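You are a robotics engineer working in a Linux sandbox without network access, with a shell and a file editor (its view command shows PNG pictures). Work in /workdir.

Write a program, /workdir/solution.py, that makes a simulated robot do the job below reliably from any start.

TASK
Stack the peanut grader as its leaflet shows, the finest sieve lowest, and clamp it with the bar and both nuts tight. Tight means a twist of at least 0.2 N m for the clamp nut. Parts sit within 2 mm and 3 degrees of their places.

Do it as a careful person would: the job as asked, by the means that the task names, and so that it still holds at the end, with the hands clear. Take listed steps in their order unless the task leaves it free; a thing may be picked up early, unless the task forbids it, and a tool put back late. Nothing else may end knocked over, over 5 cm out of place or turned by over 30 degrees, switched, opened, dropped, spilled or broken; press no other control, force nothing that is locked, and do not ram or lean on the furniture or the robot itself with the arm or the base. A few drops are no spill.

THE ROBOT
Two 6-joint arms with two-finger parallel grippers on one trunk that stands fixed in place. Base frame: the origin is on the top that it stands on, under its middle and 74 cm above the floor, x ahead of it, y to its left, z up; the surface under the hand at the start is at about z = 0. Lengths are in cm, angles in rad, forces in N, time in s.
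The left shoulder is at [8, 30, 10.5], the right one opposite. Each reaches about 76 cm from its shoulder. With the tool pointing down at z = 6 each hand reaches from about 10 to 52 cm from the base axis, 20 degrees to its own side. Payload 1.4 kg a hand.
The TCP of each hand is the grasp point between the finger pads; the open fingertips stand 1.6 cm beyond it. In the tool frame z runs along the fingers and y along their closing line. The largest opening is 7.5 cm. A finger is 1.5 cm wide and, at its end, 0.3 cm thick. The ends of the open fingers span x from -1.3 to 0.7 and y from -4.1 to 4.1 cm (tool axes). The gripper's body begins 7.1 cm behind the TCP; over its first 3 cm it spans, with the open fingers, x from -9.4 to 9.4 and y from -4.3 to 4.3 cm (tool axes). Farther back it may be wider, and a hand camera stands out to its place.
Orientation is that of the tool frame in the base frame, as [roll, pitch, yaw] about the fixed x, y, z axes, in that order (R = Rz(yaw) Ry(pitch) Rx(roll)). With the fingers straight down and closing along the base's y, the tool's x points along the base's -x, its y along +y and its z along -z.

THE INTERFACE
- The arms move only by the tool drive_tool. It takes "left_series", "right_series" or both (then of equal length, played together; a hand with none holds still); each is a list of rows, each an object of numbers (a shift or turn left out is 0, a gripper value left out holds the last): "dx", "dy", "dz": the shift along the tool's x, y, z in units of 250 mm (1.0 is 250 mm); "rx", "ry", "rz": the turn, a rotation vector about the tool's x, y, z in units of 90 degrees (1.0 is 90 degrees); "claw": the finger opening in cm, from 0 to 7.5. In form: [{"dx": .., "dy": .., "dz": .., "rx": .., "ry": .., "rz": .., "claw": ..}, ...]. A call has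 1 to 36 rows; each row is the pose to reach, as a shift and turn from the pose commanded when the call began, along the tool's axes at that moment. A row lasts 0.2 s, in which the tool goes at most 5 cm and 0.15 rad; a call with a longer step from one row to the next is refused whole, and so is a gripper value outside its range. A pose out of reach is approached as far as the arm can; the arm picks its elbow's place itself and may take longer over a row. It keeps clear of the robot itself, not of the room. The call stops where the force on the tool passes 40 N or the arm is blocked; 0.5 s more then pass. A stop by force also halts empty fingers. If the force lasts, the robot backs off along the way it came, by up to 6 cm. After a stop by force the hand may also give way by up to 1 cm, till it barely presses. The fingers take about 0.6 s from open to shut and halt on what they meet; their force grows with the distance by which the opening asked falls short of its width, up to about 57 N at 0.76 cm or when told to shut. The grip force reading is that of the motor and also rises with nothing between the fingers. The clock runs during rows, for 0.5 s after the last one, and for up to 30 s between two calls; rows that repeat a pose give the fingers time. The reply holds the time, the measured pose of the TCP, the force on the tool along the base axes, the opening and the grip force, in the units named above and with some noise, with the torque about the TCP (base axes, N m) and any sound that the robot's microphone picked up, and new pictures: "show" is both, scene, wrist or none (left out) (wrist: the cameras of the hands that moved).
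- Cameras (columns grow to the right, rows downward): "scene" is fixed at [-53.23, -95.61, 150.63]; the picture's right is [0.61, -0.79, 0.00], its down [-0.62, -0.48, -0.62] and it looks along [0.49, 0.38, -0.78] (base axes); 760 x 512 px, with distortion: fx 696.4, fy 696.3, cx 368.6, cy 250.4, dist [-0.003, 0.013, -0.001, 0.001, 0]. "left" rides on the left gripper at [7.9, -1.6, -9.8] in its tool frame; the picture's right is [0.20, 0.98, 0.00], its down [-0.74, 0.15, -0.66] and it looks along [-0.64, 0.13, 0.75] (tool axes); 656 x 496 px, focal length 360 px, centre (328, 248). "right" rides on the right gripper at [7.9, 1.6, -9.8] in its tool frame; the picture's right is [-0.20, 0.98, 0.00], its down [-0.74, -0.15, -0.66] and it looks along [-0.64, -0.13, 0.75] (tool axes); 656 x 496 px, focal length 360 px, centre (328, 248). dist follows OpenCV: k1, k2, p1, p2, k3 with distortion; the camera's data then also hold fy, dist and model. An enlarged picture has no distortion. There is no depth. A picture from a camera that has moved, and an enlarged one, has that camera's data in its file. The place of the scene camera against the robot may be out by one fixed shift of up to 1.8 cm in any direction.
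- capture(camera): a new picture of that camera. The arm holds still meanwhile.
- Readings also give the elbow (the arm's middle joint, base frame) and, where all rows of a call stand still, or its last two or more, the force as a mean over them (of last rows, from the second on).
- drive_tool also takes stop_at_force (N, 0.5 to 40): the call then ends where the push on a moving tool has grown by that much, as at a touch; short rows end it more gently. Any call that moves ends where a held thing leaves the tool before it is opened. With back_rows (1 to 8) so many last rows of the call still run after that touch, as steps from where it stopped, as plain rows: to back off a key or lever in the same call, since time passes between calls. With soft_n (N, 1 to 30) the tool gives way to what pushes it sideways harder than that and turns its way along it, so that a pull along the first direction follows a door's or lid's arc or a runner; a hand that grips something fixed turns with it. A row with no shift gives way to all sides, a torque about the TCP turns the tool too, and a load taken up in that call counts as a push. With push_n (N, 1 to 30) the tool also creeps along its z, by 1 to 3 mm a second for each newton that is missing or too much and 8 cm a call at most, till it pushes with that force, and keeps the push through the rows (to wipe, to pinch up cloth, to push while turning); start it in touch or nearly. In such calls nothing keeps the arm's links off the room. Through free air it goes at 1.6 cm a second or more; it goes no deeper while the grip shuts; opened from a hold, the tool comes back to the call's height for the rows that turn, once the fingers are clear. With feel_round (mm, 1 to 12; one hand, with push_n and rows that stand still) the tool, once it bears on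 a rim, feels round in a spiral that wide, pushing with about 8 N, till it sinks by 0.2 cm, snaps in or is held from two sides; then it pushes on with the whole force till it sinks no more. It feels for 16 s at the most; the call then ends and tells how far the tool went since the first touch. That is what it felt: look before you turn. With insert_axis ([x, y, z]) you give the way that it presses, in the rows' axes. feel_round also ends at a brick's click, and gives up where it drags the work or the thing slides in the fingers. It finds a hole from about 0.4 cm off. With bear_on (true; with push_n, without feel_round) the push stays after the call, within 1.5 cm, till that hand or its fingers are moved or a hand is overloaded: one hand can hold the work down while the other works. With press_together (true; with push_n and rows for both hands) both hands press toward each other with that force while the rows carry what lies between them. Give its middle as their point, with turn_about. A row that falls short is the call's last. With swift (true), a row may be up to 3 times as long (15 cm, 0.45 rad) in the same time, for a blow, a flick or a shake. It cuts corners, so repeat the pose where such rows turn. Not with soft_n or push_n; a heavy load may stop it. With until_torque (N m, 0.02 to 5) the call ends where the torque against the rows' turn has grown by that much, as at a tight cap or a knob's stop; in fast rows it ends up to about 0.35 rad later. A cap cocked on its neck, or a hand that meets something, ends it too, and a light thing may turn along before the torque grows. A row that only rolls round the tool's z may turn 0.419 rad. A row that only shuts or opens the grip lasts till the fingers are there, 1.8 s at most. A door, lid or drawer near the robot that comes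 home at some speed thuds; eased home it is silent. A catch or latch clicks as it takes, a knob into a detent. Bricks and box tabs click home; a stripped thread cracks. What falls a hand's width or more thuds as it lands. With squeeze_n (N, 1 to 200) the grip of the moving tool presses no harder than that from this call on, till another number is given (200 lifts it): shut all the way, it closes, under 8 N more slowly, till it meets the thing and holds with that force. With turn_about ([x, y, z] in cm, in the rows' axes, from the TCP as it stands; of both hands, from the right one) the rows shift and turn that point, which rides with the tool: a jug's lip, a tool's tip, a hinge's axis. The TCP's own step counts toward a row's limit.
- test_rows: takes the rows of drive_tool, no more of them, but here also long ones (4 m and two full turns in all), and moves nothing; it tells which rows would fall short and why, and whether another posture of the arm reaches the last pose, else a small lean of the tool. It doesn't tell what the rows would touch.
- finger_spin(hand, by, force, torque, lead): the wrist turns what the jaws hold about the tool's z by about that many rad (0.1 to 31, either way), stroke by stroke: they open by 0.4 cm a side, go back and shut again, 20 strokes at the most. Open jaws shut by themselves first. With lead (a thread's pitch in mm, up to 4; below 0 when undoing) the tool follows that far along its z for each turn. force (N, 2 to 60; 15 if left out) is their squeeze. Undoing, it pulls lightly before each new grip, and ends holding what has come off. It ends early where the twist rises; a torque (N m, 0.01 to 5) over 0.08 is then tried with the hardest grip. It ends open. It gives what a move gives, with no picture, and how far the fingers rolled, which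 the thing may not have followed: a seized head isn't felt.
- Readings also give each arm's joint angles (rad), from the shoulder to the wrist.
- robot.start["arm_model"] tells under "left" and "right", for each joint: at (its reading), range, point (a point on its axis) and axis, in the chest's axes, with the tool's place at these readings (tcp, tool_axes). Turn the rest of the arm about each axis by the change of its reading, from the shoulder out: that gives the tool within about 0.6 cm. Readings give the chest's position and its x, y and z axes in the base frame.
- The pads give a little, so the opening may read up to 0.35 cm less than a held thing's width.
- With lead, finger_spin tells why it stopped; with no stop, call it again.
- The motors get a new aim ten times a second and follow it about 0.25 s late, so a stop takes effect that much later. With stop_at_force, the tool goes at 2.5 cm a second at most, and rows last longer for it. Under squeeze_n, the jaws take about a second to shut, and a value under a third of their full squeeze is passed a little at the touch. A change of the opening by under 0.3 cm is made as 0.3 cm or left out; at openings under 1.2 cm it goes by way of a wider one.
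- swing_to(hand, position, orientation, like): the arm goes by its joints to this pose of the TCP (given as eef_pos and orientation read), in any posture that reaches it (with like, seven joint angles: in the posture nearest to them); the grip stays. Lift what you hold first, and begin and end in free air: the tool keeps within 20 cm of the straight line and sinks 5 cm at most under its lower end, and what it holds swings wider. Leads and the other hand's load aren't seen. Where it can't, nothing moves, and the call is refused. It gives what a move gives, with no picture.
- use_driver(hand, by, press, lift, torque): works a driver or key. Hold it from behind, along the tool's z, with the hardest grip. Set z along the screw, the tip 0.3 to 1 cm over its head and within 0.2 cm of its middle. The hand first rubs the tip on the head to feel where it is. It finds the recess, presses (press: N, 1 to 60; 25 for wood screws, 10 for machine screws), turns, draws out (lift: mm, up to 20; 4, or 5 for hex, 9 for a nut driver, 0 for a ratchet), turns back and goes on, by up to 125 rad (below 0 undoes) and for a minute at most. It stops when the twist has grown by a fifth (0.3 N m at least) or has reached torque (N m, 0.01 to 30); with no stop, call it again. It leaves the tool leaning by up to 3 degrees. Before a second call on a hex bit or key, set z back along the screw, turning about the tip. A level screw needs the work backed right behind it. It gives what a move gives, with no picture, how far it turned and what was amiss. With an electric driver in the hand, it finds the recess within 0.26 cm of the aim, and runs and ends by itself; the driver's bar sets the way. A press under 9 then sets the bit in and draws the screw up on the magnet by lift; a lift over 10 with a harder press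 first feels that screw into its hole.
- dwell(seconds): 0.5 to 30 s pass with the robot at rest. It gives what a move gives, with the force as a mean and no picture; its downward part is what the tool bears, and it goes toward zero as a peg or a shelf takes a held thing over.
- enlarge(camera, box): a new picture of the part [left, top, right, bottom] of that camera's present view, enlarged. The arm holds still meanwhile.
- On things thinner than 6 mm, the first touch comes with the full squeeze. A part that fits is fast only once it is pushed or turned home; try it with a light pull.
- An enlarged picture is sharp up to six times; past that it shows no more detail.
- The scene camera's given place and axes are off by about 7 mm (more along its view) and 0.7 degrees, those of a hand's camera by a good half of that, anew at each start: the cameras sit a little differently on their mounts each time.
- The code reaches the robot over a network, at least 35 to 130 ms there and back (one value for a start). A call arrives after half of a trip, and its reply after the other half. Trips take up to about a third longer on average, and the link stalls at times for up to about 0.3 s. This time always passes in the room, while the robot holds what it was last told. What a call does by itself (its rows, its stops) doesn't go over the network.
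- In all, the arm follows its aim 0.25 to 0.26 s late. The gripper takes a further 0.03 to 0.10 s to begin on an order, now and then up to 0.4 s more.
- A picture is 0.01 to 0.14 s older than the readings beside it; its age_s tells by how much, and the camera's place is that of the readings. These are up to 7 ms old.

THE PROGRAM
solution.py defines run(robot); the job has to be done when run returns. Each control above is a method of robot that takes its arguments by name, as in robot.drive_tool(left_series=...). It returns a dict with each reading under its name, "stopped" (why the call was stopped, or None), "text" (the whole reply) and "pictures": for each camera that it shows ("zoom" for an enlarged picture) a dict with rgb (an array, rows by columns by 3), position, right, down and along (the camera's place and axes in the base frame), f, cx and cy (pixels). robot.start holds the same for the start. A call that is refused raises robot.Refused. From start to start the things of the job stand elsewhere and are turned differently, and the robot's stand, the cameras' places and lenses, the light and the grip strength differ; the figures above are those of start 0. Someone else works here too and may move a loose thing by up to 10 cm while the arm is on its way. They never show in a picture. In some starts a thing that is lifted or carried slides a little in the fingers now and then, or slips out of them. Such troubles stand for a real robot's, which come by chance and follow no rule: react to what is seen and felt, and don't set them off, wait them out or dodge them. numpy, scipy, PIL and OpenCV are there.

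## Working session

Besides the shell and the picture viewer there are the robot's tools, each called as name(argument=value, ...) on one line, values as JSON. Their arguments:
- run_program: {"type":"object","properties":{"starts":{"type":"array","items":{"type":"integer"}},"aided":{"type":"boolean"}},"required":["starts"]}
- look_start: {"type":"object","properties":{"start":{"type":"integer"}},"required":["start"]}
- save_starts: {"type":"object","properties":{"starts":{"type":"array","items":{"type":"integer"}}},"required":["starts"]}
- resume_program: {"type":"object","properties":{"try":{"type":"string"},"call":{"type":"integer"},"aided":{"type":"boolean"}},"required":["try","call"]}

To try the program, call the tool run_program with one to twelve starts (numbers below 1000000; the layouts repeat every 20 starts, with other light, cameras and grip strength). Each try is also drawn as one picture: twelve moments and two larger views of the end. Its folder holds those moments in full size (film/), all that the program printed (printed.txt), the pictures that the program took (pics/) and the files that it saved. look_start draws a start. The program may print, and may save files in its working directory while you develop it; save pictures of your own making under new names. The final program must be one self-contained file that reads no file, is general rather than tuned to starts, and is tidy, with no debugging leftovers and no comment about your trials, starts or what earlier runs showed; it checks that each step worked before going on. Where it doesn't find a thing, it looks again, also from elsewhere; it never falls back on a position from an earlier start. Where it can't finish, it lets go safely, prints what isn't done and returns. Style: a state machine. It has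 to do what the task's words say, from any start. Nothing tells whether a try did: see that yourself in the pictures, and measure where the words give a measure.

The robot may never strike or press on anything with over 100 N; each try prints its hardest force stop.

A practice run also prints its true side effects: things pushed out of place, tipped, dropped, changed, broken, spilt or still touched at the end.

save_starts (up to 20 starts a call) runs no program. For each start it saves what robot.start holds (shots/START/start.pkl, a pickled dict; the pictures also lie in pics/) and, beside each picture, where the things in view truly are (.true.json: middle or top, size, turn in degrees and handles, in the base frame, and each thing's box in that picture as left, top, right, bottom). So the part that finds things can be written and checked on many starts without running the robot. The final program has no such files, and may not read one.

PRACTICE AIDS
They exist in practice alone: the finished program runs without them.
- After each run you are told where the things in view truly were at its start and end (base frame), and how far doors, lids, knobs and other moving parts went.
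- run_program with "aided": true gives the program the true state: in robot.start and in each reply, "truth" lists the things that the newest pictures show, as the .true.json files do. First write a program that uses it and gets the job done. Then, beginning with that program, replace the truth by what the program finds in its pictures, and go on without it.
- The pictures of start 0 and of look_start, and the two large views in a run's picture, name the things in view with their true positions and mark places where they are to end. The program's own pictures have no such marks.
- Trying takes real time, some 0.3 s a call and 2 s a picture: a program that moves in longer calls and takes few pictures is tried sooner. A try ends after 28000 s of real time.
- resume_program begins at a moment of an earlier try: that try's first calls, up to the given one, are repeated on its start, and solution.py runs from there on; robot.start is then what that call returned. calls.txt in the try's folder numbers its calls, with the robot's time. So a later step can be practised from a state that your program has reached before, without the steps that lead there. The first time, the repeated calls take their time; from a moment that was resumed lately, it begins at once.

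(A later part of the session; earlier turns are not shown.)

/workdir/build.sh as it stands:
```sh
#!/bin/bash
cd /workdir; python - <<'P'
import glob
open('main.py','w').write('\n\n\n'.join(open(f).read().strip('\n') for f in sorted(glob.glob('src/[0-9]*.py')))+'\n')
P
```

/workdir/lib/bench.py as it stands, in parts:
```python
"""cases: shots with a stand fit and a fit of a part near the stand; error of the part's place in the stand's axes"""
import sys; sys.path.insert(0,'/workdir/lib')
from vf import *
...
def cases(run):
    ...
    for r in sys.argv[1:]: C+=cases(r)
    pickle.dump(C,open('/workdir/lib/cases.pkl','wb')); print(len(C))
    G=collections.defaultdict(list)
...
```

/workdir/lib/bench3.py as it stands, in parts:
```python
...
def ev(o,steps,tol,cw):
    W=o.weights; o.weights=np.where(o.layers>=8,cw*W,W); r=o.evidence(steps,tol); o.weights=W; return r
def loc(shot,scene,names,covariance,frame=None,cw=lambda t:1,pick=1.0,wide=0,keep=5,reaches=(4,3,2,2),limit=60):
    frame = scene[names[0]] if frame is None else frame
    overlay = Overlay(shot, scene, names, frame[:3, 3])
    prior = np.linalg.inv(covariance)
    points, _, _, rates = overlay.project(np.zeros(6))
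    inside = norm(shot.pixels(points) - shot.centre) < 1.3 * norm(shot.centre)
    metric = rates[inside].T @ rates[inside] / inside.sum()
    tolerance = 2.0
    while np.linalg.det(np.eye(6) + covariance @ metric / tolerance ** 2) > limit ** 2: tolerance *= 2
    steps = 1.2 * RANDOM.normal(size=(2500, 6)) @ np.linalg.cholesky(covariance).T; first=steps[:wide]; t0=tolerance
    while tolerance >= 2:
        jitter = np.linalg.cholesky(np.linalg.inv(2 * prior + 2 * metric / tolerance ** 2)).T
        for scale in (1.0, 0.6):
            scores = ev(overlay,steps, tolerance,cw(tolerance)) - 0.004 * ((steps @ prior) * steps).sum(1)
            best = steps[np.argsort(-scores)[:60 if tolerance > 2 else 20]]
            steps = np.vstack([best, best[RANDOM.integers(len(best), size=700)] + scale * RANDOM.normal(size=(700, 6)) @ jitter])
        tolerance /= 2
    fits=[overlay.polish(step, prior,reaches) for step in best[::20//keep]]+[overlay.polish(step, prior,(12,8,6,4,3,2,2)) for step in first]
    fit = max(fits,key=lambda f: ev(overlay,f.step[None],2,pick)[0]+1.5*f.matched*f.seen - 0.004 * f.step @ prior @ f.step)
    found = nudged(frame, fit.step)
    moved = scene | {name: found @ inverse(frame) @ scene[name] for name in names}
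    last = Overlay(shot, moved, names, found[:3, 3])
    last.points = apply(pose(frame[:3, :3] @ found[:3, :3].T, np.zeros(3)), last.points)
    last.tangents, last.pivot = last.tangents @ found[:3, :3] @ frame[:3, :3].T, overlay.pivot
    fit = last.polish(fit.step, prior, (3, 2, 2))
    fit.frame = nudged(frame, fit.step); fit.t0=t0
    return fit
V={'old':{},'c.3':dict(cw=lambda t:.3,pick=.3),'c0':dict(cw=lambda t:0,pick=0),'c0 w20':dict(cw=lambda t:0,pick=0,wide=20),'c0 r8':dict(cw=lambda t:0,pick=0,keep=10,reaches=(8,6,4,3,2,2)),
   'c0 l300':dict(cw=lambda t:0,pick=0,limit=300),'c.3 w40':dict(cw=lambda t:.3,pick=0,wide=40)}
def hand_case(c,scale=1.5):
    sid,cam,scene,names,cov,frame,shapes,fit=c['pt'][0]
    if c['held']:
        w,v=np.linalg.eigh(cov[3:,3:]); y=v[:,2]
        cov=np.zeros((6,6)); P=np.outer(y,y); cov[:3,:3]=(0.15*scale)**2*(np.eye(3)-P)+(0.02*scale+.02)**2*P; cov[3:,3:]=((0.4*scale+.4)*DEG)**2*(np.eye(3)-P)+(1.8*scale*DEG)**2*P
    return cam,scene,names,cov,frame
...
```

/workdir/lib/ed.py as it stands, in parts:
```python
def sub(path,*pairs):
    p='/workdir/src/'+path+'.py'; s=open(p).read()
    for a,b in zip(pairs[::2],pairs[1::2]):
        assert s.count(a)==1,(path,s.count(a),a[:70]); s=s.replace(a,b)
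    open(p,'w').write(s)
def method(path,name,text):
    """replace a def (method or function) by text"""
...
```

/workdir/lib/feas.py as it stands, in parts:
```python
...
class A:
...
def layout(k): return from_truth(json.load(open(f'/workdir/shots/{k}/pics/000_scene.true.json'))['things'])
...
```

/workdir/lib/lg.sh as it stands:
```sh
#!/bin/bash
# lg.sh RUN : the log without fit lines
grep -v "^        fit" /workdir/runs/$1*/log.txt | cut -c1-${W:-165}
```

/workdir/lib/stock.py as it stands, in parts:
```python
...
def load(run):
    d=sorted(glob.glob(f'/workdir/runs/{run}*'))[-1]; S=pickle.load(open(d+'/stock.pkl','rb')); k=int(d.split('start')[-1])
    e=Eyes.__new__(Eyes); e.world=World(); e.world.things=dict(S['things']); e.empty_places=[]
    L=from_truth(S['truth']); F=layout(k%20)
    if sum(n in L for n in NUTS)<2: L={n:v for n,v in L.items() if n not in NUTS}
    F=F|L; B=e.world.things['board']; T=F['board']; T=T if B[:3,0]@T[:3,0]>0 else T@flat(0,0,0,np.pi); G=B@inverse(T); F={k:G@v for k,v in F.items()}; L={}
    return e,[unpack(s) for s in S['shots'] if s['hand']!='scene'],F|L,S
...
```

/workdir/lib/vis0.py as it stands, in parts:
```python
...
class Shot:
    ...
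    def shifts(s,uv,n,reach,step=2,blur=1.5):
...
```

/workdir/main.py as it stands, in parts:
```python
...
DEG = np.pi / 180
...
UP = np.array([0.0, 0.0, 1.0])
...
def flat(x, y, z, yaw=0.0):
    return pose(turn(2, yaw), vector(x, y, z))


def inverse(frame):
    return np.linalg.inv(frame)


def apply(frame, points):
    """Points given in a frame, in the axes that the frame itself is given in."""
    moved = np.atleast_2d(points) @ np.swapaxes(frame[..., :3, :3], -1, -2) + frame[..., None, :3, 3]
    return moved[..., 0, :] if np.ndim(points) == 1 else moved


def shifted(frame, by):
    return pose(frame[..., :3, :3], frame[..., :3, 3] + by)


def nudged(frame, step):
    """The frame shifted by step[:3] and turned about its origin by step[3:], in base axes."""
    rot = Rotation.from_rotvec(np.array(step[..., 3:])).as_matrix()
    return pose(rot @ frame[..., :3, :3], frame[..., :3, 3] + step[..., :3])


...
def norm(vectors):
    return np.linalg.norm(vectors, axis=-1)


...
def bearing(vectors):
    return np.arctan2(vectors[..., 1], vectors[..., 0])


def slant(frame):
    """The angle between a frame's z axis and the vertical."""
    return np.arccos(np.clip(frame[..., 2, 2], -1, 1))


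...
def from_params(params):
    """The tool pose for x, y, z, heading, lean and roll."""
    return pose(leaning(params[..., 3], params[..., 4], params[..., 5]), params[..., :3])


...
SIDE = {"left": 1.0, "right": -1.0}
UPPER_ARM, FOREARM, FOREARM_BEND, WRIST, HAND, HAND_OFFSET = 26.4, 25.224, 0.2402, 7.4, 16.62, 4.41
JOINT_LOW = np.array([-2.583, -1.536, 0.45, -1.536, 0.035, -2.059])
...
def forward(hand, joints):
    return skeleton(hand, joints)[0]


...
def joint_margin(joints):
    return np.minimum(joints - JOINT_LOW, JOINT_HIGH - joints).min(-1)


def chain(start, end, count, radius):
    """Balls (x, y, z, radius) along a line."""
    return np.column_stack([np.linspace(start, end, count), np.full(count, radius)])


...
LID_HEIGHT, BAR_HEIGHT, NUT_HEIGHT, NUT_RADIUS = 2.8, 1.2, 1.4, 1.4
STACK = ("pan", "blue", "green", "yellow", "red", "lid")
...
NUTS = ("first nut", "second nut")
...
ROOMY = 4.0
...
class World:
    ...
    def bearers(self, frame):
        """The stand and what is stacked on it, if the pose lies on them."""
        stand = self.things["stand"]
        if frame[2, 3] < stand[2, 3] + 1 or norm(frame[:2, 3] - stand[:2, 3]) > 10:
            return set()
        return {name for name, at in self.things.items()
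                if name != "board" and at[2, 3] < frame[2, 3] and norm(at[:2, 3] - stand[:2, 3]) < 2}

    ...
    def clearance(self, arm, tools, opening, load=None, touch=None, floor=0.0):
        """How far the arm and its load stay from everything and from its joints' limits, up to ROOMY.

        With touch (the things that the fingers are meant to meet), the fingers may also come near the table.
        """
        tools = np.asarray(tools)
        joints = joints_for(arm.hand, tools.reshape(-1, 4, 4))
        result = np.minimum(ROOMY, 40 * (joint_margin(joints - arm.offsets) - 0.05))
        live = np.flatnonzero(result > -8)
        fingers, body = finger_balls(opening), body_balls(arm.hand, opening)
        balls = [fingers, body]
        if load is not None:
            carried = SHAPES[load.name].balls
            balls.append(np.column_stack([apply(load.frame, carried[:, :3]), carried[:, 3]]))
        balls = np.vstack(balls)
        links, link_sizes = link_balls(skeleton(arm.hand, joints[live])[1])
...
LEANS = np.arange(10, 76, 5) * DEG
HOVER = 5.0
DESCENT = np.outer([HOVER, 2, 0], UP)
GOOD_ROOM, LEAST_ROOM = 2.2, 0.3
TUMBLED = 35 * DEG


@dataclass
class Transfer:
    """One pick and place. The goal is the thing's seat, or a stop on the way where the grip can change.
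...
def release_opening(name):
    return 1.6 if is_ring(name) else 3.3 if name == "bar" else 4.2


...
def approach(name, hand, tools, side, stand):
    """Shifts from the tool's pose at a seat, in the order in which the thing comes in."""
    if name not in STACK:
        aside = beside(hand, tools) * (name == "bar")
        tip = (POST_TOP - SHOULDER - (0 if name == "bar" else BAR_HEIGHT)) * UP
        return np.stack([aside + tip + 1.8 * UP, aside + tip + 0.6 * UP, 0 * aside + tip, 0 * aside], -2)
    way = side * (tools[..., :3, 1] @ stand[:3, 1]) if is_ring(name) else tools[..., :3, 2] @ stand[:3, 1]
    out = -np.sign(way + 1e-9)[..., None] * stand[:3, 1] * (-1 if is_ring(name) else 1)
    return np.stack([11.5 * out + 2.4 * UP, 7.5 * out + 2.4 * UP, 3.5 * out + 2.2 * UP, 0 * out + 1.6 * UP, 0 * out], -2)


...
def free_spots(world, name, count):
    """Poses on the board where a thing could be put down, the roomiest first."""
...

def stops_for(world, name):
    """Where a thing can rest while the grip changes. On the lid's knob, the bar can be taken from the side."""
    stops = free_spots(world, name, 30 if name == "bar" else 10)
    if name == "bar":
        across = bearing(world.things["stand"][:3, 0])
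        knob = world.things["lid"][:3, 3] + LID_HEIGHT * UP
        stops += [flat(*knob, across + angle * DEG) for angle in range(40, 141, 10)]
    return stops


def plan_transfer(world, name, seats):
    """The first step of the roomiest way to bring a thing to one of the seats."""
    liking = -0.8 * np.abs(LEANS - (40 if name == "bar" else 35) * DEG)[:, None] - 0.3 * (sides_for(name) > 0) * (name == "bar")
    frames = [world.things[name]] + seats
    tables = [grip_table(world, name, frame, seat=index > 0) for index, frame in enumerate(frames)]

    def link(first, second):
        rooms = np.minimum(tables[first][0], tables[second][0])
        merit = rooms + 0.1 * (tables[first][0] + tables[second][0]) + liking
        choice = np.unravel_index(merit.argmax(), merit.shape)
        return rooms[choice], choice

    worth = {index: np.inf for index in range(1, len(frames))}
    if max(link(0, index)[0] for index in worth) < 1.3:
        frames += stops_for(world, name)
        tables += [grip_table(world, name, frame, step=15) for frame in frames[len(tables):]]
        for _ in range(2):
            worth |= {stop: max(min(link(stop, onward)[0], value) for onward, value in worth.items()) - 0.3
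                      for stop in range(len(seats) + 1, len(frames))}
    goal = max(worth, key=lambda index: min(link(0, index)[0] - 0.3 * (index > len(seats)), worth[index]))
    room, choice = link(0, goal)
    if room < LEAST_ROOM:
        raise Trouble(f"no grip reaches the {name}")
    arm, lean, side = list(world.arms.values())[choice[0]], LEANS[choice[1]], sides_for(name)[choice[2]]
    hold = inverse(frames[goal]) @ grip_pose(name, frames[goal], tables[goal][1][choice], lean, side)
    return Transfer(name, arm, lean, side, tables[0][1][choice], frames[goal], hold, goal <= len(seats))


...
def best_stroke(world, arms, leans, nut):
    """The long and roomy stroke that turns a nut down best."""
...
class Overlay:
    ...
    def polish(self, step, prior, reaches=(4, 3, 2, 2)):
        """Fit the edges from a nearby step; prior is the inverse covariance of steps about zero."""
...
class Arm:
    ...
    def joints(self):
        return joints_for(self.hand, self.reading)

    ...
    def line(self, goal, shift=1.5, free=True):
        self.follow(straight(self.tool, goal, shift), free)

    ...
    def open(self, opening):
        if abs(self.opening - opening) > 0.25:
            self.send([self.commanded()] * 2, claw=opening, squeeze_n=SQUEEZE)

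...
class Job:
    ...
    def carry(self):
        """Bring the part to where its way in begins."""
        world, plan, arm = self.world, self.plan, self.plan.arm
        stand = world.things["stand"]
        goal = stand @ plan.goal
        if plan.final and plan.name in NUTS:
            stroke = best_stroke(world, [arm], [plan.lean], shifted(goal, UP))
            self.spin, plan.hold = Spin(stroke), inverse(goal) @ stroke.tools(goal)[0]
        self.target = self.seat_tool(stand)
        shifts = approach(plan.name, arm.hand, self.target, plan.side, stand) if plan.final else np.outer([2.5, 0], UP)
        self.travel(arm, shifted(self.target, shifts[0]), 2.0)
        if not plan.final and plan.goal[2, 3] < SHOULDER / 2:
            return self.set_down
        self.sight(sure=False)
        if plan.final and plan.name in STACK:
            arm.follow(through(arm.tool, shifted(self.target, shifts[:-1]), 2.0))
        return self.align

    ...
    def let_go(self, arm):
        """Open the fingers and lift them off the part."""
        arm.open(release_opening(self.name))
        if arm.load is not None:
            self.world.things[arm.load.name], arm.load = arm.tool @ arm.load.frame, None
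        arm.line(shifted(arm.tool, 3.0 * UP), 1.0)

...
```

View /workdir/view/a.png

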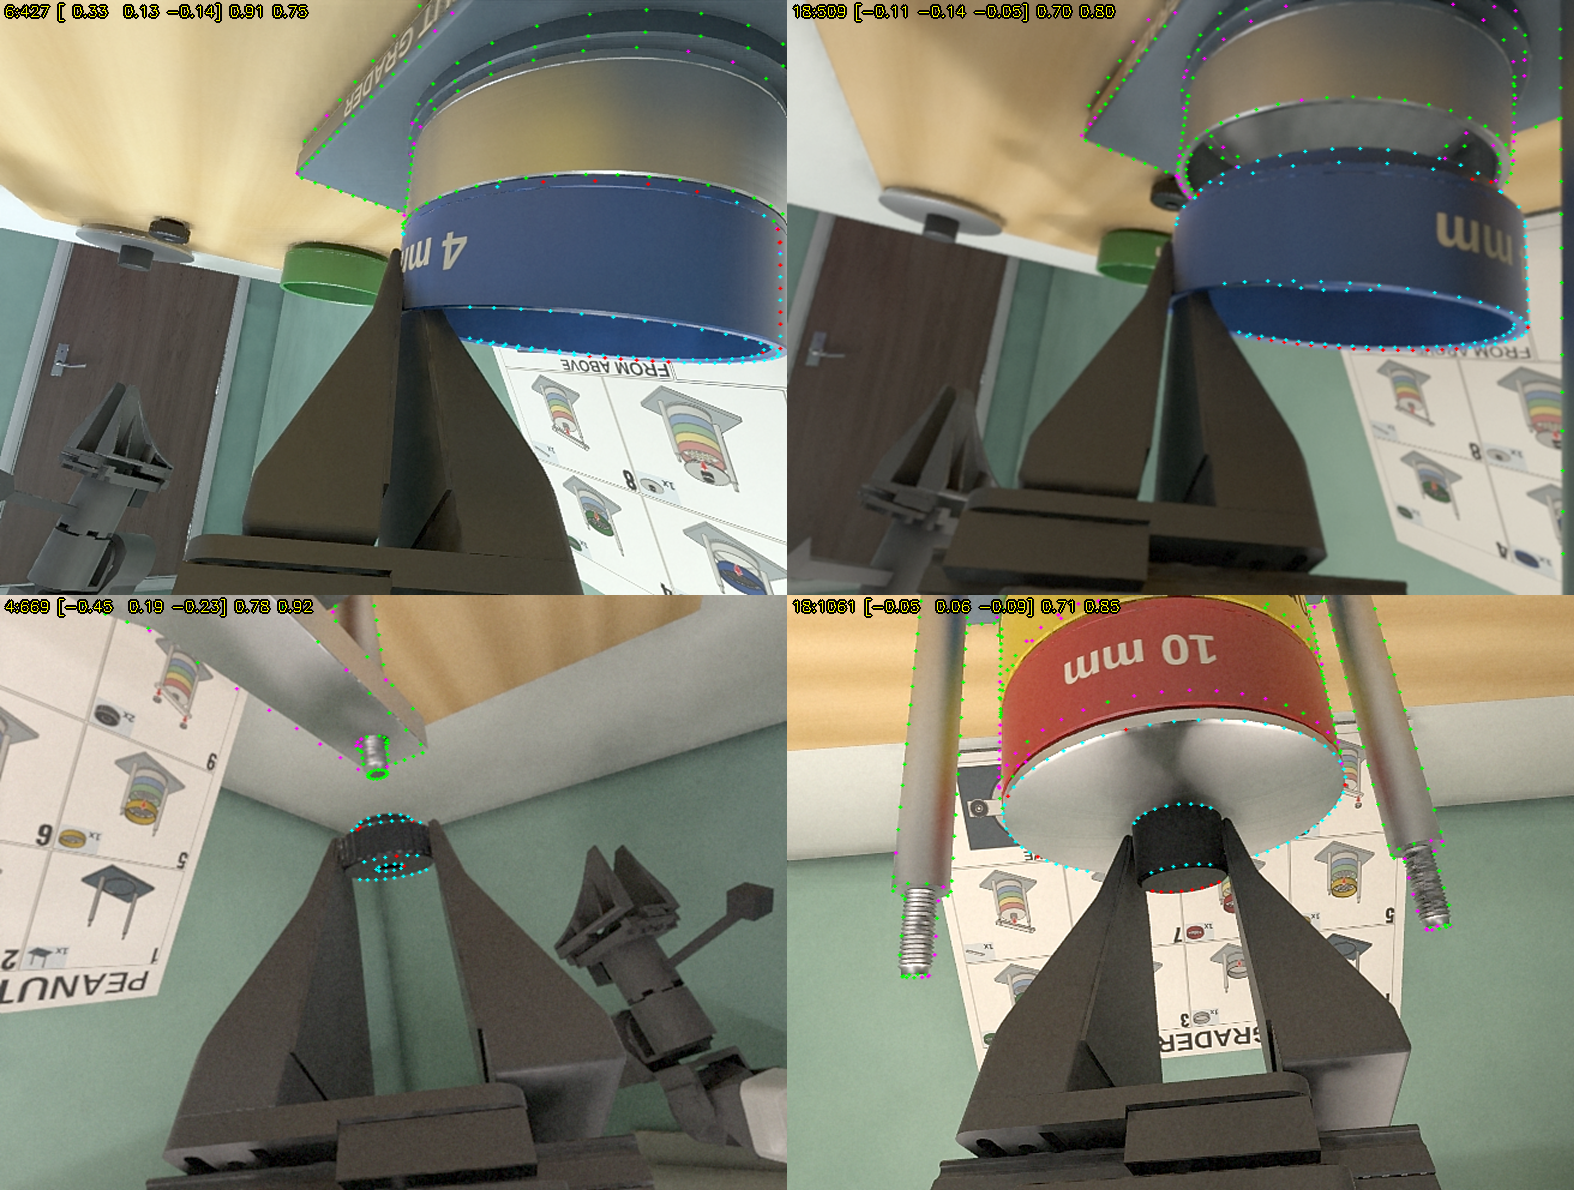

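```bash
cd /workdir; cat > /tmp/a.py <<'E'
import sys; sys.path.insert(0,'/workdir/lib')
from bench import *
C=pickle.load(open('/workdir/lib/cases.pkl','rb')); prev=None; R=[]
for c in C:
    if not c['held'] or c['name'] not in STACK: prev=None; continue
    meta=pickle.load(open(f"{c['d']}/s{c['sid']}.pkl",'rb')); c['q']=meta['joints']; c['x']=meta['extra']; c['hand']=meta['hand']; c['call']=meta['call']
    c['h']=apply(inverse(c['stand']),c['true'][:3,3])-[0,0,1.35+2.75*STACK.index(c['name'])]
    if prev is not None and prev['run']==c['run'] and prev['name']==c['name'] and prev['hand']==c['hand'] and norm(c['h'][:2])<1.5 and c['call']-prev['call']<40:
        o=prev['x']['offsets']; ld=prev['x']['load'][1]
        d=(forward(c['hand'],c['q']+o)@ld)[:3,3]-(forward(c['hand'],prev['q']+o)@ld)[:3,3]
        R.append(np.r_[c['true'][:3,3]-prev['true'][:3,3]-d,c['h'][2]])
    if c['h'][2]>0.7 and norm(c['h'][:2])<1: prev=c
    elif norm(c['h'][:2])>1.5: prev=None
R=np.array(R)
for lo,hi in ((-1,.1),(.1,.7),(.7,3)):
    s=R[(R[:,3]>lo)&(R[:,3]<=hi)]; print(lo,hi,len(s),'mean',s[:,:3].mean(0),'sd',s[:,:3].std(0),'p90',np.percentile(norm(s[:,:2]),90).round(2))
E
python /tmp/a.py
```

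```text
-1 0.1 44 mean [ 0.   -0.03  0.03] sd [0.1  0.1  0.07] p90 0.24
0.1 0.7 84 mean [-0.01  0.    0.02] sd [0.1  0.11 0.08] p90 0.26
0.7 3 129 mean [ 0.   -0.   -0.01] sd [0.09 0.1  0.08] p90 0.22
```

```bash
cd /workdir; cat lib/feas2.py; echo ------; cat lib/feas3.py; cat lib/ed.py; W=170 lib/lg.sh 032_start9 | grep -v "settle\|piece" | sed -n '/^reach bar/,$p' | grep -v "^    sight\|^choose\|^recover" | head -70
```

```text
from feas import *
leans=np.arange(-35,86,5)*DEG
print('      ',' '.join(f'{l/DEG:3.0f}' for l in leans))
for k in (0,2,3,6,7,8,10,11,17,18):
    S=layout(k)['stand']; seat=S@flat(0,0,18)
    for h in SIDE:
      for off in (0,-4):
        best=[]
        for hd in headings_for('bar',seat):
            T=shifted(grip_pose('bar',seat,hd+0*leans,leans),off*np.array([np.cos(hd),np.sin(hd),0]))
            best.append(np.min([joint_margin(joints_for(h,shifted(T,z*UP))) for z in (0,3.0)],0))
        b=np.max(best,0)
        if b.max()>0: print(f'{k:2d}',h[0],f'{off:2d}',' '.join(f'{x*100:3.0f}' if x>-.1 else '  .' for x in b))
------
from feas import *
for k in (eval(sys.argv[1]) if len(sys.argv)>1 else range(20)):
    w=World(); w.things=layout(k); w.arms={h:A(h) for h in SIDE}; S=w.things['stand']; out=[]; t0=time.time()
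    for h,o in w.arms.items(): o.tool=from_params(np.array([22,47*SIDE[h],20,0,.3,0]))
    studs=[7,-7]
    for i,n in enumerate(STACK+('bar',)+NUTS):
        if n not in w.things or slant(w.things[n])>.6: continue
        z=1.4+2.8*i if n in STACK else 18 if n=='bar' else 19.2
        seats=[S@flat(px,0,z) for px in (studs if n in NUTS else (0,))]; s=n[:3]
        for hop in range(4):
            try: t,room,wo=plan_transfer(w,n,seats)
            except Trouble as e: s+=' FAIL'; w.things[n]=seats[0]; break
            s+=f' {t.arm.hand[0]}{t.lean/DEG:.0f}'+('b' if n=='bar' and t.side else '')+f':{room:.1f}'+('' if t.final else '>knob' if t.goal[2,3]>5 else '>board'); w.things[n]=t.goal
            if t.final:
                if n in NUTS: studs=[studs[j] for j in range(len(studs)) if seats[j] is not t.goal]
                break
        out.append(s)
    print(k,' | '.join(out),f'{time.time()-t0:.0f}s')
def sub(path,*pairs):
    p='/workdir/src/'+path+'.py'; s=open(p).read()
    for a,b in zip(pairs[::2],pairs[1::2]):
        assert s.count(a)==1,(path,s.count(a),a[:70]); s=s.replace(a,b)
    open(p,'w').write(s)
def method(path,name,text):
    """replace a def (method or function) by text"""
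    import re
    p='/workdir/src/'+path+'.py'; s=open(p).read()
    m=re.search(r'^( *)def '+name+r'\(',s,re.M); assert m,name
    ind=len(m.group(1)); lines=s[m.start():].split('\n'); n=1
    while n<len(lines) and (not lines[n].strip() or len(lines[n])-len(lines[n].lstrip())>ind): n+=1
    while not lines[n-1].strip(): n-=1
    open(p,'w').write(s[:m.start()]+text.strip('\n')+'\n'+'\n'.join(lines[n:]))
reach bar [281] t=518 cpu=58 real=535
    plan bar left lean 40 side 0.0 pick -85 place [-88.42  40.  ] final False goal [23.56  5.14  1.2 ] slant 0
grasp bar [284] t=528 cpu=59 real=542
    shut [289] 2.33
carry bar [291] t=537 cpu=59 real=549
set_down bar [292] t=540 cpu=59 real=554
    relax [293] twist 0.02 F [-1.8, 6.0, 15.8] grip 50.0
release bar [294] t=543 cpu=59 real=563
reach bar [297] t=547 cpu=59 real=567
    plan bar right lean 35 side 0.0 pick 92 place [ 6.78 35.  ] final True goal [42.39 -2.52 19.2 ] slant 0
grasp bar [302] t=564 cpu=60 real=575
    shut [307] 2.29
carry bar [309] t=573 cpu=60 real=584
align bar [311] t=579 cpu=61 real=592
thread bar [326] t=596 cpu=61 real=608
    relax [337] twist -0.1 F [2.8, 4.1, 2.9] grip 50.2
release bar [338] t=611 cpu=62 real=641
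    placed [341] bar [ 0.09  0.01 18.03] tilt 0.4 TRUE [-0.    0.   17.95] tilt 0
reach first nut [343] t=621 cpu=63 real=648
    plan first nut right lean 35 side 0.0 pick -30 place [60. 35.] final True goal [35.42 -3.46 20.4 ] slant 0
grasp first nut [346] t=627 cpu=63 real=652
    shut [350] 2.63
      [351 drive_tool] stopped in row 4 (right hand): the held thing left the tool; the commanded pose is now the measured one stopped in row 4 (right hand): the held thi
  TROUBLE the right hand was stopped (stopped in row 4 (right hand): the held thing left the tool; the commanded pose is now the measured one)
find first nut [354] t=639 cpu=63 real=662
reach first nut [362] t=662 cpu=64 real=675
    plan first nut right lean 35 side 0.0 pick -75 place [60. 35.] final True goal [35.42 -3.46 20.4 ] slant 0
grasp first nut [366] t=676 cpu=65 real=682
    shut [371] 2.66
carry first nut [373] t=685 cpu=65 real=694
    stroke right lean 35 85..0 merit 7.7
align first nut [375] t=692 cpu=66 real=701
start_nut first nut [386] t=705 cpu=66 real=720
    relax [390] twist 0.1 F [-3.8, -7.9, -7.0] grip 26.2
release first nut [391] t=715 cpu=67 real=751
    placed [394] first nut [-6.96 -0.   19.93] tilt 0.7 TRUE [-7.03  0.01 19.85] tilt 0
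take_nut first nut [394] t=718 cpu=67 real=755
    stroke right lean 35 85..0 merit 7.8
    placed [397] first nut [-7.03  0.04 19.91] tilt 1.2 TRUE [-7.03  0.01 19.85] tilt 0
    placed [399] first nut [-7.05  0.   19.95] tilt 0.7 TRUE [-7.03  0.01 19.85] tilt 0
    placed [401] first nut [-7.03  0.   19.99] tilt 0.9 TRUE [-7.03  0.01 19.85] tilt 0
    idle [0.07] drift [ 0.07 -0.11 -0.08]
turn_nut first nut [402] t=744 cpu=68 real=771
    shut [403] 2.59
    relax [404] twist 0.13 F [-4.0, -7.3, 0.0] grip 27.8
turn_nut first nut [407] t=756 cpu=68 real=795
    shut [408] 2.63
    relax [409] twist 0.11 F [-4.0, -7.0, 0.4] grip 26.4
turn_nut first nut [412] t=769 cpu=68 real=819
    placed [413] first nut [-7.06 -0.01 19.9 ] tilt 0.7 TRUE [-7.03  0.01 19.85] tilt 0
reach second nut [416] t=778 cpu=69 real=826
    plan second nut right lean -35 side 0.0 pick -75 place [-30.  50.] final False goal [23.11 -4.53  2.5 ] slant 81
find second nut [419] t=784 cpu=70 real=831
reach second nut [441] t=845 cpu=93 real=890
    plan second nut left lean 40 side 0.0 pick -75 place [-150.  -35.] final False goal [22.86  9.81  1.92] slant 46
grasp second nut [445] t=879 cpu=94 real=907
    shut [450] 2.59
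carry second nut [452] t=890 cpu=94 real=916
set_down second nut [453] t=895 cpu=94 real=922
    relax [454] twist -0.01 F [-2.3, 2.2, 10.7] grip 28.7
release second nut [455] t=898 cpu=94 real=928
reach second nut [458] t=901 cpu=95 real=931
  TROUBLE no grip reaches the second nut
find second nut [460] t=907 cpu=95 real=935
reach second nut [467] t=928 cpu=96 real=947
  TROUBLE no grip reaches the second nut
find second nut [469] t=935 cpu=96 real=951
reach second nut [476] t=960 cpu=97 real=964
  TROUBLE no grip reaches the second nut
find second nut [478] t=968 cpu=97 real=969
```

```bash
cd /workdir; cp -r src src_bak_032; cat > /tmp/e.py <<'E'
from ed import *
sub('10_geometry','''def chain(''','''def joint_room(joints):
    """About how many cm the tool can go before a joint meets its limit or the arm is stretched out."""
    def span(elbow):
        return np.sqrt(UPPER_ARM ** 2 + FOREARM ** 2 + 2 * UPPER_ARM * FOREARM * np.cos(elbow - FOREARM_BEND))

    return np.minimum(40 * (joint_margin(joints) - 0.05), span(JOINT_LOW[2]) - span(joints[..., 2]) - 0.5)


def chain(''')
sub('30_world','np.minimum(ROOMY, 40 * (joint_margin(joints - arm.offsets) - 0.05))','np.minimum(ROOMY, joint_room(joints - arm.offsets))')
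sub('40_plans','''    """Shifts from the tool's pose at a seat, in the order in which the thing comes in."""''','''    """Shifts from the tool's pose at a seat, in the order in which the thing comes in; the last is the hand's way out."""''',
 '''0 * aside + tip, 0 * aside], -2)''','''0 * aside + tip, 0 * aside,
                         0 * aside + (RETREAT + (name in NUTS)) * UP], -2)''',
 '''    return np.stack([11.5 * out + 2.4 * UP, 7.5 * out + 2.4 * UP, 3.5 * out + 2.2 * UP, 0 * out + 1.6 * UP, 0 * out], -2)''',
 '''    return np.stack([far * out + high * UP for far, high in ((11.5, 2.4), (7.5, 2.4), (3.5, 2.2), (0, 1.6), (0, 0), (0, RETREAT))], -2)''',
 'HOVER = 5.0\n','HOVER, RETREAT = 5.0, 2.5\n')
method('40_plans','stops_for','''
def stops_for(world, name):
    """Where a thing can rest while the grip changes. On top of the stack, bar and nuts can be taken from the side."""
    stops = free_spots(world, name, 30 if name == "bar" else 10)
    if name == "bar":
        across = bearing(world.things["stand"][:3, 0])
        knob = world.things["lid"][:3, 3] + LID_HEIGHT * UP
        stops += [flat(*knob, across + angle * DEG) for angle in range(40, 141, 10)]
    if name in NUTS:
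        stops.append(shifted(world.things["bar"], BAR_HEIGHT * UP))
    return stops
''')
sub('80_job','shifted(self.target, shifts[:-1])','shifted(self.target, shifts[:-2])','arm.line(shifted(arm.tool, 3.0 * UP), 1.0)','arm.line(shifted(arm.tool, RETREAT * UP), 1.0)')
sub('40_plans','''    liking = -0.8 * np.abs(LEANS - (40 if name == "bar" else 35) * DEG)[:, None]''','''    liking = -LIKE[1] * np.abs(LEANS - (40 if name == "bar" else 35 if name in NUTS else LIKE[0]) * DEG)[:, None]''','TUMBLED = 35 * DEG\n','TUMBLED = 35 * DEG\nLIKE = [35, 0.8]\n')
sub('40_plans','''    return Transfer(name, arm, lean, side, tables[0][1][choice], frames[goal], hold, goal <= len(seats))''','''    LIKE.append(room)
    return Transfer(name, arm, lean, side, tables[0][1][choice], frames[goal], hold, goal <= len(seats))''')
E
PYTHONPATH=lib python /tmp/e.py && ./build.sh; cat > lib/feas3.py <<'E'
from feas import *
import main as m, multiprocessing as mp
def one(a):
    k,shift=a
    w=World(); w.things={n:shifted(T,np.array(shift)) for n,T in layout(k).items()}; w.arms={h:A(h) for h in SIDE}; S=w.things['stand']; out=[]; t0=time.time()
    for h,o in w.arms.items(): o.tool=from_params(np.array([22,47*SIDE[h],20,0,.3,0]))
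    studs=[7,-7]
    for i,n in enumerate(STACK+('bar',)+NUTS):
        if n not in w.things or slant(w.things[n])>.6: w.things[n]=free_spots(w,n,1)[0]
        z=1.4+2.75*i if n in STACK else 18 if n=='bar' else 19.2
        seats=[S@flat(px,0,z) for px in (studs if n in NUTS else (0,))]; s=n[:1]
        for hop in range(4):
            try: t=plan_transfer(w,n,seats)
            except Trouble as e: s+=' FAIL'; w.things[n]=seats[0]; break
            T=t.goal@t.hold; room=w.clearance(t.arm,shifted(T,np.outer([0,2.5],UP)),release_opening(n),touch=w.bearers(t.goal)|{n}).min()
            s+=f' {t.arm.hand[0]}{t.lean/DEG:.0f}'+({0:'',1:'+',-1:'-'}[int(t.side*SIDE[t.arm.hand])])+f':{room:.1f}'+('' if t.final else '>top' if t.goal[2,3]>5 else '>brd'); w.things[n]=t.goal
            if t.final:
                w.built.append(n)
                if n in NUTS:
                    studs=[studs[j] for j in range(len(studs)) if seats[j] is not t.goal]
                    try: st=best_stroke(w,w.arms.values(),LEANS[3:],t.goal); s+=f' ({st.arm.hand[0]}{st.lean/DEG:.0f} {(st.first-st.last)/DEG:.0f})'
                    except Trouble: s+=' NOSTROKE'
                break
        out.append(s)
    return f'{k} '+'|'.join(out)
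if __name__=='__main__':
    if len(sys.argv)>3: m.LIKE[:2]=eval(sys.argv[3])
    with mp.Pool(2) as p: print('\n'.join(p.map(one,[(k,eval(sys.argv[2]) if len(sys.argv)>2 else (0,0,0)) for k in (eval(sys.argv[1]) if len(sys.argv)>1 else range(20))])))
E
export OMP_NUM_THREADS=1 OPENBLAS_NUM_THREADS=1; cd lib; time python feas3.py "range(20)" "(0,0,0)" "[15,1.5]"
```

```text
0 p r15-:1.8|b r35-:1.8|g r35-:2.0|y r35-:2.6|r r25-:2.9|l r25:3.3|b r40-:4.0>top l70-:1.2|f r35:4.0 (r35 90)|s r35:4.0 (r35 95)
1 p l40+:2.4|b l40+:2.4|g r40+:2.6|y r35+:2.5|r l30+:3.4|l r20:3.3|b r35:4.0|f r35:4.0 (r35 95)|s r35:3.6>top r55:3.2 (r35 75)
2 p r15-:1.6|b l40-:2.5|g r10-:2.0|y r35-:2.6|r r25-:3.2|l r20:3.2|b r40:4.0>top l65-:1.5|f l35:2.6>brd r35:4.0 (r35 100)|s r35:4.0 (r35 85)
3 p r40+:2.3|b r45-:2.8|g r40+:2.7|y r35+:2.6|r r25+:3.2|l r20:3.1|b r30-:3.6>top r40:3.3>top l65-:1.5|f r35:3.9 (r35 90)|s r35:4.0 (r35 90)
4 p r40-:2.3|b l40-:2.5|g r10-:2.0|y l20-:2.6|r l25-:3.2|l r30:3.1|b r50+:2.5|f l35:4.0 (l40 100)|s r35:4.0 (r40 100)
5 p l40-:2.5|b l40-:2.5|g r40-:2.6|y l35-:2.5|r l25-:3.2|l r40:2.8|b l40:3.3>top l50-:2.5|f l35:3.7 (l45 110)|s r40:2.3 (r50 110)
6 p r15-:1.7|b l40-:2.5|g r40-:2.6|y r35-:2.6|r l35-:3.3|l r45:3.3|b l40:2.4>brd r40+:4.0>top r60+:1.8|f l40:2.3 (l50 110)|s r40:3.3 (r45 105)
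7 p l40-:2.5|b l40-:2.5|g r40-:2.6|y r35-:2.6|r l30-:3.3|l r35:2.2|b r45+:4.0>top r60+:1.8|f l40:4.0 (l45 110)|s r40:3.6 (r45 110)
8 p l40-:2.5|b l40-:2.5|g r40-:2.6|y l35-:2.5|r l25-:3.2|l l35:3.3|b l45:4.0>top r65+:1.5|f l40:4.0 (l45 110)|s r45:3.2 (r55 95)
9 p l40+:2.5|b l40+:2.5|g r40+:2.6|y l35+:2.6|r l35+:3.2|l r35:3.1|b l40:2.7>brd r40+:3.3|f r35:4.0 (r45 110)|s r40:3.0>top l65:1.6 (r50 35)
10 p r40-:2.5|b l40-:2.4|g r40-:2.6|y l35-:2.6|r l30-:3.1|l r40:3.0|b l40-:3.3>top l55-:2.2|f l40:3.6 (l45 110)|s r40:2.5 (r55 105)
11 p l15-:1.8|b l15-:1.8|g r15-:1.9|y l20-:2.4|r l20-:2.8|l r25:2.9|b l45-:2.9|f l35:4.0 (l35 90)|s r40:4.0 (r40 105)
12 p r40+:2.5|b l40+:2.4|g r40+:2.7|y l15+:1.9|r l20+:3.0|l r45:2.5|b l35:2.8|f l35:4.0 (l35 90)|s r35:2.6>brd l40:3.3>top l65:1.6 (l45 35)
13 p r40+:2.5|b l40+:2.5|g r40+:2.6|y l35+:2.6|r l20+:3.0|l r30:2.3|b l40:4.0|f l35:4.0 (l40 105)|s l40:3.0>top r60:3.8 (r45 50)
14 p r15-:1.8|b l10-:1.9|g r40-:2.7|y r35-:2.6|r l25-:3.2|l r30:3.1|b r35+:4.0>top r50:2.9|f l35:3.4 (l45 105)|s r35:4.0 (r35 90)
15 p r40+:2.5|b l45+:2.2|g r40+:2.6|y r35+:2.5|r r30+:3.3|l r20:2.9|b l40-:2.7>brd l45-:2.9|f l35:2.6>brd r35:3.8 (r35 90)|s r35:4.0 (r35 90)
16 p l40-:2.4|b l40-:2.4|g r15-:2.0|y l20-:2.5|r l25-:3.2|l r25:2.6|b l45-:2.9|f l40:4.0 (l40 100)|s r30:3.9 (r35 90)
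17 p l40+:2.5|b l40+:2.5|g r40+:2.6|y r35+:2.6|r l25+:3.2|l r30:3.2|b l40+:2.7>brd r40:4.0|f l35:3.2 (r40 105)|s r40:3.0>top l45:2.2 (l45 75)
18 p r15-:1.6|b l40-:2.5|g r10-:2.0|y r35-:2.3|r r25-:3.2|l r20:2.9|b r45-:3.9>top l65-:1.5|f r35:4.0 (r35 90)|s r40:4.0 (r35 95)
19 p r40-:2.5|b l40-:2.5|g r10-:2.0|y l20-:2.6|r l25-:3.2|l r30:3.3|b l45-:2.9|f l35:4.0 (l40 105)|s r35:4.0 (r35 90)
real	0m32.904s
user	0m54.001s
sys	0m4.886s
```

```bash
cd /workdir; python - <<'E'
s=open('lib/bench3.py').read()
s=s.replace("limit=60):","limit=60,ils=0,px=3,rounds=1,rebuild=False):")
s=s.replace("""    found = nudged(frame, fit.step)
""","""    key=lambda f: ev(overlay,f.step[None],2,pick)[0]+1.5*f.matched*f.seen - 0.004 * f.step @ prior @ f.step
    for _ in range(rounds if ils else 0):
        J=np.linalg.cholesky(np.linalg.inv(prior/4+6*metric/px**2)).T
        S=fit.step+RANDOM.normal(size=(1500,6))@J*RANDOM.uniform(.3,1.5,(1500,1)); sc=ev(overlay,S,2,0)-0.004*((S@prior)*S).sum(1); S=S[np.argsort(-sc)]
        chosen=[fit.step]
        for x in S[:300]:
            D=np.array(chosen)-x
            if len(chosen)<=ils and ((D@metric)*D).sum(1).min()>1.5**2: chosen.append(x)
        fit=max([fit]+[overlay.polish(x,prior,(3,2,2)) for x in chosen[1:]],key=key)
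    found = nudged(frame, fit.step)
""")
a=s.index("V={'old'"); b=s.index("def hand_case")
s=s[:a]+"""Z=dict(cw=lambda t:0,pick=0)
V={'c0':Z,'ils8':Z|dict(ils=8),'ils8 px6':Z|dict(ils=8,px=6),'ils8 px6 r2':Z|dict(ils=8,px=6,rounds=2),'ils8 px10 r3':Z|dict(ils=8,px=10,rounds=3),'ils16 px6 r3':Z|dict(ils=16,px=6,rounds=3)}
"""+s[b:]
open('lib/bench3.py','w').write(s)
E
export OMP_NUM_THREADS=1 OPENBLAS_NUM_THREADS=1; time python lib/bench3.py; python /tmp/a.py 2>/dev/null | head -0
```

```text
c0             n 123 med 0.088 rms 0.188 p90 0.24 max 1.01 >.25: 11 z -0.05±0.08 m 0.81 m<.5 0
               short [ 2 10] m [0.81 0.83] t 0.17 tol [2. 2.]
ils8           n 123 med 0.087 rms 0.153 p90 0.24 max 0.51 >.25: 12 z -0.05±0.08 m 0.81 m<.5 0
               short [1 7] m [0.81 0.84] t 0.1 tol [2. 2.]
ils8 px6       n 123 med 0.091 rms 0.174 p90 0.26 max 0.93 >.25: 14 z -0.05±0.09 m 0.81 m<.5 0
               short [1 8] m [0.81 0.84] t 0.1 tol [2. 2.]
ils8 px6 r2    n 123 med 0.088 rms 0.174 p90 0.26 max 0.91 >.25: 13 z -0.05±0.09 m 0.81 m<.5 0
               short [3 5] m [0.81 0.84] t 0.15 tol [2. 2.]
ils8 px10 r3   n 123 med 0.086 rms 0.160 p90 0.25 max 0.57 >.25: 12 z -0.05±0.08 m 0.81 m<.5 0
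               short [0 5] m [0.81 0.84] t 0.19 tol [2. 2.]
ils16 px6 r3   n 123 med 0.087 rms 0.174 p90 0.26 max 0.91 >.25: 15 z -0.05±0.08 m 0.81 m<.5 0
               short [1 5] m [0.81 0.84] t 0.28 tol [2. 2.]
c0             n 41 med 0.070 rms 0.102 p90 0.15 max 0.30 >.25: 1 z -0.05±0.10 m 0.77 m<.5 0
               short [2 0] m [0.78 0.9 ] t 0.16 tol [2. 2.]
ils8           n 41 med 0.072 rms 0.097 p90 0.14 max 0.30 >.25: 1 z -0.04±0.09 m 0.78 m<.5 0
               short [2 0] m [0.78 0.9 ] t 0.1 tol [2. 2.]
ils8 px6       n 41 med 0.073 rms 0.098 p90 0.14 max 0.29 >.25: 1 z -0.04±0.09 m 0.77 m<.5 0
               short [2 0] m [0.77 0.9 ] t 0.1 tol [2. 2.]
ils8 px6 r2    n 41 med 0.075 rms 0.098 p90 0.15 max 0.29 >.25: 1 z -0.04±0.09 m 0.77 m<.5 0
               short [2 0] m [0.77 0.9 ] t 0.14 tol [2. 2.]
ils8 px10 r3   n 41 med 0.071 rms 0.102 p90 0.15 max 0.29 >.25: 1 z -0.05±0.12 m 0.77 m<.5 0
               short [2 0] m [0.77 0.9 ] t 0.19 tol [2. 2.]
ils16 px6 r3   n 41 med 0.065 rms 0.094 p90 0.14 max 0.29 >.25: 1 z -0.04±0.10 m 0.78 m<.5 0
               short [1 0] m [0.78 0.9 ] t 0.28 tol [2. 2.]
real	1m23.680s
user	2m40.599s
sys	0m2.607s
```

```bash
cd /workdir; W=170 lib/lg.sh 032_start17 | grep -v "settle\|piece" | sed -n '/^reach bar/,$p' | sed 's/ load \[[^]]*\]//' | head -75
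```

```text
reach bar [450] t=760 cpu=53 real=1005
    plan bar left lean 35 side 0.0 pick -95 place [32.35 35.  ] final False goal [33.17 16.31  1.2 ] slant 0
grasp bar [454] t=772 cpu=54 real=1011
  TROUBLE the bar has moved
recover bar [456] t=774 cpu=54 real=1013
choose bar [457] t=777 cpu=54 real=1014
find bar [459] t=784 cpu=54 real=1019
reach bar [466] t=807 cpu=56 real=1032
  TROUBLE no grip reaches the bar
recover bar [467] t=814 cpu=56 real=1036
choose bar [467] t=814 cpu=56 real=1036
find bar [468] t=814 cpu=57 real=1037
reach bar [475] t=838 cpu=58 real=1052
    plan bar left lean 50 side 1.0 pick -95 place [20.29 50.  ] final True goal [37.51  0.45 19.2 ] slant 0
grasp bar [479] t=855 cpu=59 real=1062
    shut [484] 2.32
carry bar [486] t=864 cpu=59 real=1069
    sight [488] [ 1.11 -2.17 -3.78] [-2.31  7.81  3.56] F [-2.7, 7.5, -8.1] TRUE [ 0.49 -2.43 21.25] tilt 3
align bar [488] t=872 cpu=60 real=1077
    sight [489] [ 1.56 -2.01 -3.08] [0.75 2.08 2.19] F [-3.8, 6.6, -7.3] TRUE [ 0.49 -2.43 21.25] tilt 3
    sight [496] [ 1.09 -2.51 -3.03] [-2.04  0.83  0.76] F [2.3, -2.9, -1.5] TRUE [-0.46 -2.61 20.85] tilt 0
    sight [502] [ 1.   -2.55 -2.51] [-0.28 -0.08  0.08] F [2.0, -2.5, 1.4] TRUE [-0.31 -2.77 20.45] tilt 0
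thread bar [502] t=889 cpu=60 real=1094
    sight [510] [ 0.21 -0.46 -2.74] [-1.52 -0.44  0.03] F [1.6, -0.8, 3.3] TRUE [-0.53 -1.18 20.35] tilt 3
    sight [518] [-0.11 -0.43 -2.78] [-0.93  0.09 -0.18] F [1.7, -0.8, 4.0] TRUE [-0.84 -1.07 20.25] tilt 0
    sight [526] [ 0.12  0.12 -2.74] [-0.19  0.33  0.7 ] F [4.7, -8.5, 5.7] TRUE [-0.52 -0.23 20.35] tilt 0
    sight [528] [-0.24 -0.14 -2.39] [ 1.27  0.98 -0.88] F [1.3, -5.4, 5.2] TRUE [-0.52 -0.23 20.25] tilt 0
align bar [529] t=924 cpu=61 real=1189
    sight [530] [-0.5  -0.19 -3.17] [ 1.43  0.56 -1.9 ] F [-5.4, 7.8, -8.0] TRUE [-0.52 -0.23 21.05] tilt 0
    sight [537] [ 1.37 -2.28 -2.34] [-1.07  0.3  -0.49] F [1.2, -4.8, 2.0] TRUE [ 0.19 -2.86 20.25] tilt 0
    sight [544] [ 1.02 -2.5  -2.74] [-0.21 -1.46  0.  ] F [2.1, -5.3, 0.3] TRUE [-0.22 -2.81 20.65] tilt 0
    sight [550] [ 1.08 -2.58 -2.37] [-0.45  0.25 -0.02] F [-1.7, 3.9, -3.2] TRUE [-0.39 -2.96 20.15] tilt 0
    sight [557] [ 0.87 -2.46 -2.27] [-0.23 -0.64 -0.24] F [-1.0, -0.6, 0.1] TRUE [-0.26 -2.9  20.25] tilt 0
    sight [564] [ 0.82 -2.57 -2.43] [-0.61 -0.17 -0.16] F [1.3, -2.5, -1.5] TRUE [-0.29 -2.99 20.35] tilt 0
    sight [570] [ 1.25 -2.65 -2.73] [-0.49  0.17  0.35] F [-2.1, 4.2, -2.7] TRUE [-0.14 -3.16 20.55] tilt 0
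thread bar [575] t=979 cpu=63 real=1238
    sight [582] [-0.22 -0.1  -2.54] [-0.57 -0.39  0.18] F [3.3, -6.6, 3.5] TRUE [-0.39 -0.17 20.35] tilt 0
    sight [589] [-0.14  0.16 -2.52] [0.23 0.38 0.21] F [3.0, -4.1, 1.4] TRUE [-0.22 -0.02 20.25] tilt 0
    sight [596] [-0.02 -0.08 -2.54] [-0.41  0.01 -0.24] F [-0.9, 0.5, -3.5] TRUE [-0.11 -0.28 20.35] tilt 0
    sight [598] [-0.04 -0.03 -2.48] [0.89 0.52 0.22] F [4.0, -9.1, 7.2] TRUE [-0.2  -0.24 20.25] tilt 0
align bar [599] t=1009 cpu=63 real=1286
    sight [600] [-0.16  0.03 -3.32] [0.8  0.38 0.21] F [-2.4, 5.2, -4.0] TRUE [-0.17 -0.15 21.15] tilt 0
    sight [606] [ 0.73 -2.46 -2.52] [-0.54  0.12 -0.54] F [-1.9, 2.2, -3.1] TRUE [ 0.   -2.79 20.55] tilt 0
    sight [612] [ 1.25 -2.28 -2.55] [-0.15 -0.02 -0.11] F [2.9, -4.9, 0.0] TRUE [ 0.19 -2.86 20.45] tilt 0
    sight [619] [ 0.9  -2.54 -2.7 ] [-0.19 -0.18  0.1 ] F [-3.1, 7.2, -7.4] TRUE [-0.16 -2.94 20.65] tilt 0
thread bar [619] t=1033 cpu=64 real=1308
    sight [622] [ 0.1  -0.03 -2.86] [-0.03 -0.09  0.29] F [-0.8, 3.4, -3.3] TRUE [-0.24 -0.34 20.75] tilt 0
    sight [629] [-0.28 -0.14 -2.49] [0.02 0.21 0.06] F [-1.5, 3.3, -3.4] TRUE [-0.42 -0.27 20.25] tilt 0
    sight [636] [-0.01 -0.12 -2.52] [-0.85 -0.13 -0.16] F [0.6, -0.8, -1.7] TRUE [-0.24 -0.34 20.25] tilt 0
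    sight [638] [-0.08 -0.16 -2.51] [0.76 1.39 0.07] F [3.4, -8.0, 7.4] TRUE [-0.14 -0.37 20.35] tilt 0
align bar [639] t=1058 cpu=65 real=1340
    sight [640] [ 0.08 -0.06 -3.49] [ 0.41  1.58 -0.62] F [-4.0, 8.4, -8.5] TRUE [-0.05 -0.41 21.35] tilt 0
    sight [647] [ 0.94 -2.43 -2.42] [-0.03 -0.29  0.06] F [1.6, -4.0, -1.0] TRUE [-0.13 -2.84 20.35] tilt 0
    sight [653] [ 1.22 -2.42 -2.67] [-0.39 -0.11 -0.31] F [-2.6, 3.5, -3.4] TRUE [-0.16 -2.94 20.65] tilt 0
    sight [659] [ 0.74 -2.44 -2.65] [-0.07 -0.56  0.52] F [-0.3, -0.4, -1.6] TRUE [-0.35 -2.86 20.55] tilt 0
thread bar [659] t=1083 cpu=66 real=1363
    sight [667] [-0.09 -0.08 -3.31] [ 0.78  1.05 -0.34] F [-4.0, 7.6, -7.8] TRUE [-0.24 -0.34 21.15] tilt 0
    sight [675] [-0.04 -0.13 -2.57] [-0.22 -0.68  0.63] F [1.9, -4.1, 3.3] TRUE [-0.2  -0.24 20.35] tilt 0
    sight [682] [ 0.06 -0.09 -2.6 ] [-0.28 -0.33 -0.12] F [-2.6, 5.0, -5.5] TRUE [-0.11 -0.28 20.45] tilt 0
    sight [684] [-0.04  0.   -2.47] [1.16 1.01 0.23] F [3.6, -8.5, 7.2] TRUE [-0.07 -0.19 20.25] tilt 0
align bar [685] t=1116 cpu=67 real=1404
    sight [686] [-0.11 -0.07 -3.55] [1.02 1.14 0.19] F [-4.7, 8.7, -7.7] TRUE [-0.11 -0.28 21.45] tilt 0
    sight [691] [ 0.75 -2.4  -2.56] [-0.15 -0.12 -0.25] F [0.4, 0.4, -0.7] TRUE [ 0.   -2.79 20.55] tilt 0
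    sight [697] [ 0.87 -2.52 -2.68] [-0.05 -0.12 -0.26] F [0.1, -1.7, -1.1] TRUE [ 0.06 -2.91 20.65] tilt 0
thread bar [697] t=1130 cpu=68 real=1417
    sight [700] [ 0.2  -0.02 -2.95] [0.67 0.04 0.4 ] F [-0.4, 2.7, -2.5] TRUE [ 0.08 -0.35 20.75] tilt 0
    sight [707] [ 0.06 -0.1  -3.  ] [-0.29  0.17  0.38] F [0.7, 1.5, -2.5] TRUE [-0.01 -0.32 20.85] tilt 0
    sight [714] [ 0.16  0.18 -2.37] [-0.17 -0.81 -0.22] F [4.2, -8.2, 4.4] TRUE [ 0.06 -0.13 20.15] tilt 0
    sight [716] [-0.03  0.12 -2.33] [ 0.96  0.29 -0.5 ] F [3.7, -7.8, 7.0] TRUE [ 0.09 -0.04 20.15] tilt 0
align bar [717] t=1155 cpu=68 real=1455
  TROUBLE the stand is out of sight
recover bar [718] t=1156 cpu=69 real=1457
carry bar [720] t=1159 cpu=69 real=1460
    sight [722] [ 0.98 -2.51 -4.33] [ 0.45  0.56 -0.13] F [2.5, -6.3, 3.9] TRUE [ 0.15 -2.95 22.35] tilt 0
align bar [722] t=1161 cpu=70 real=1463
```

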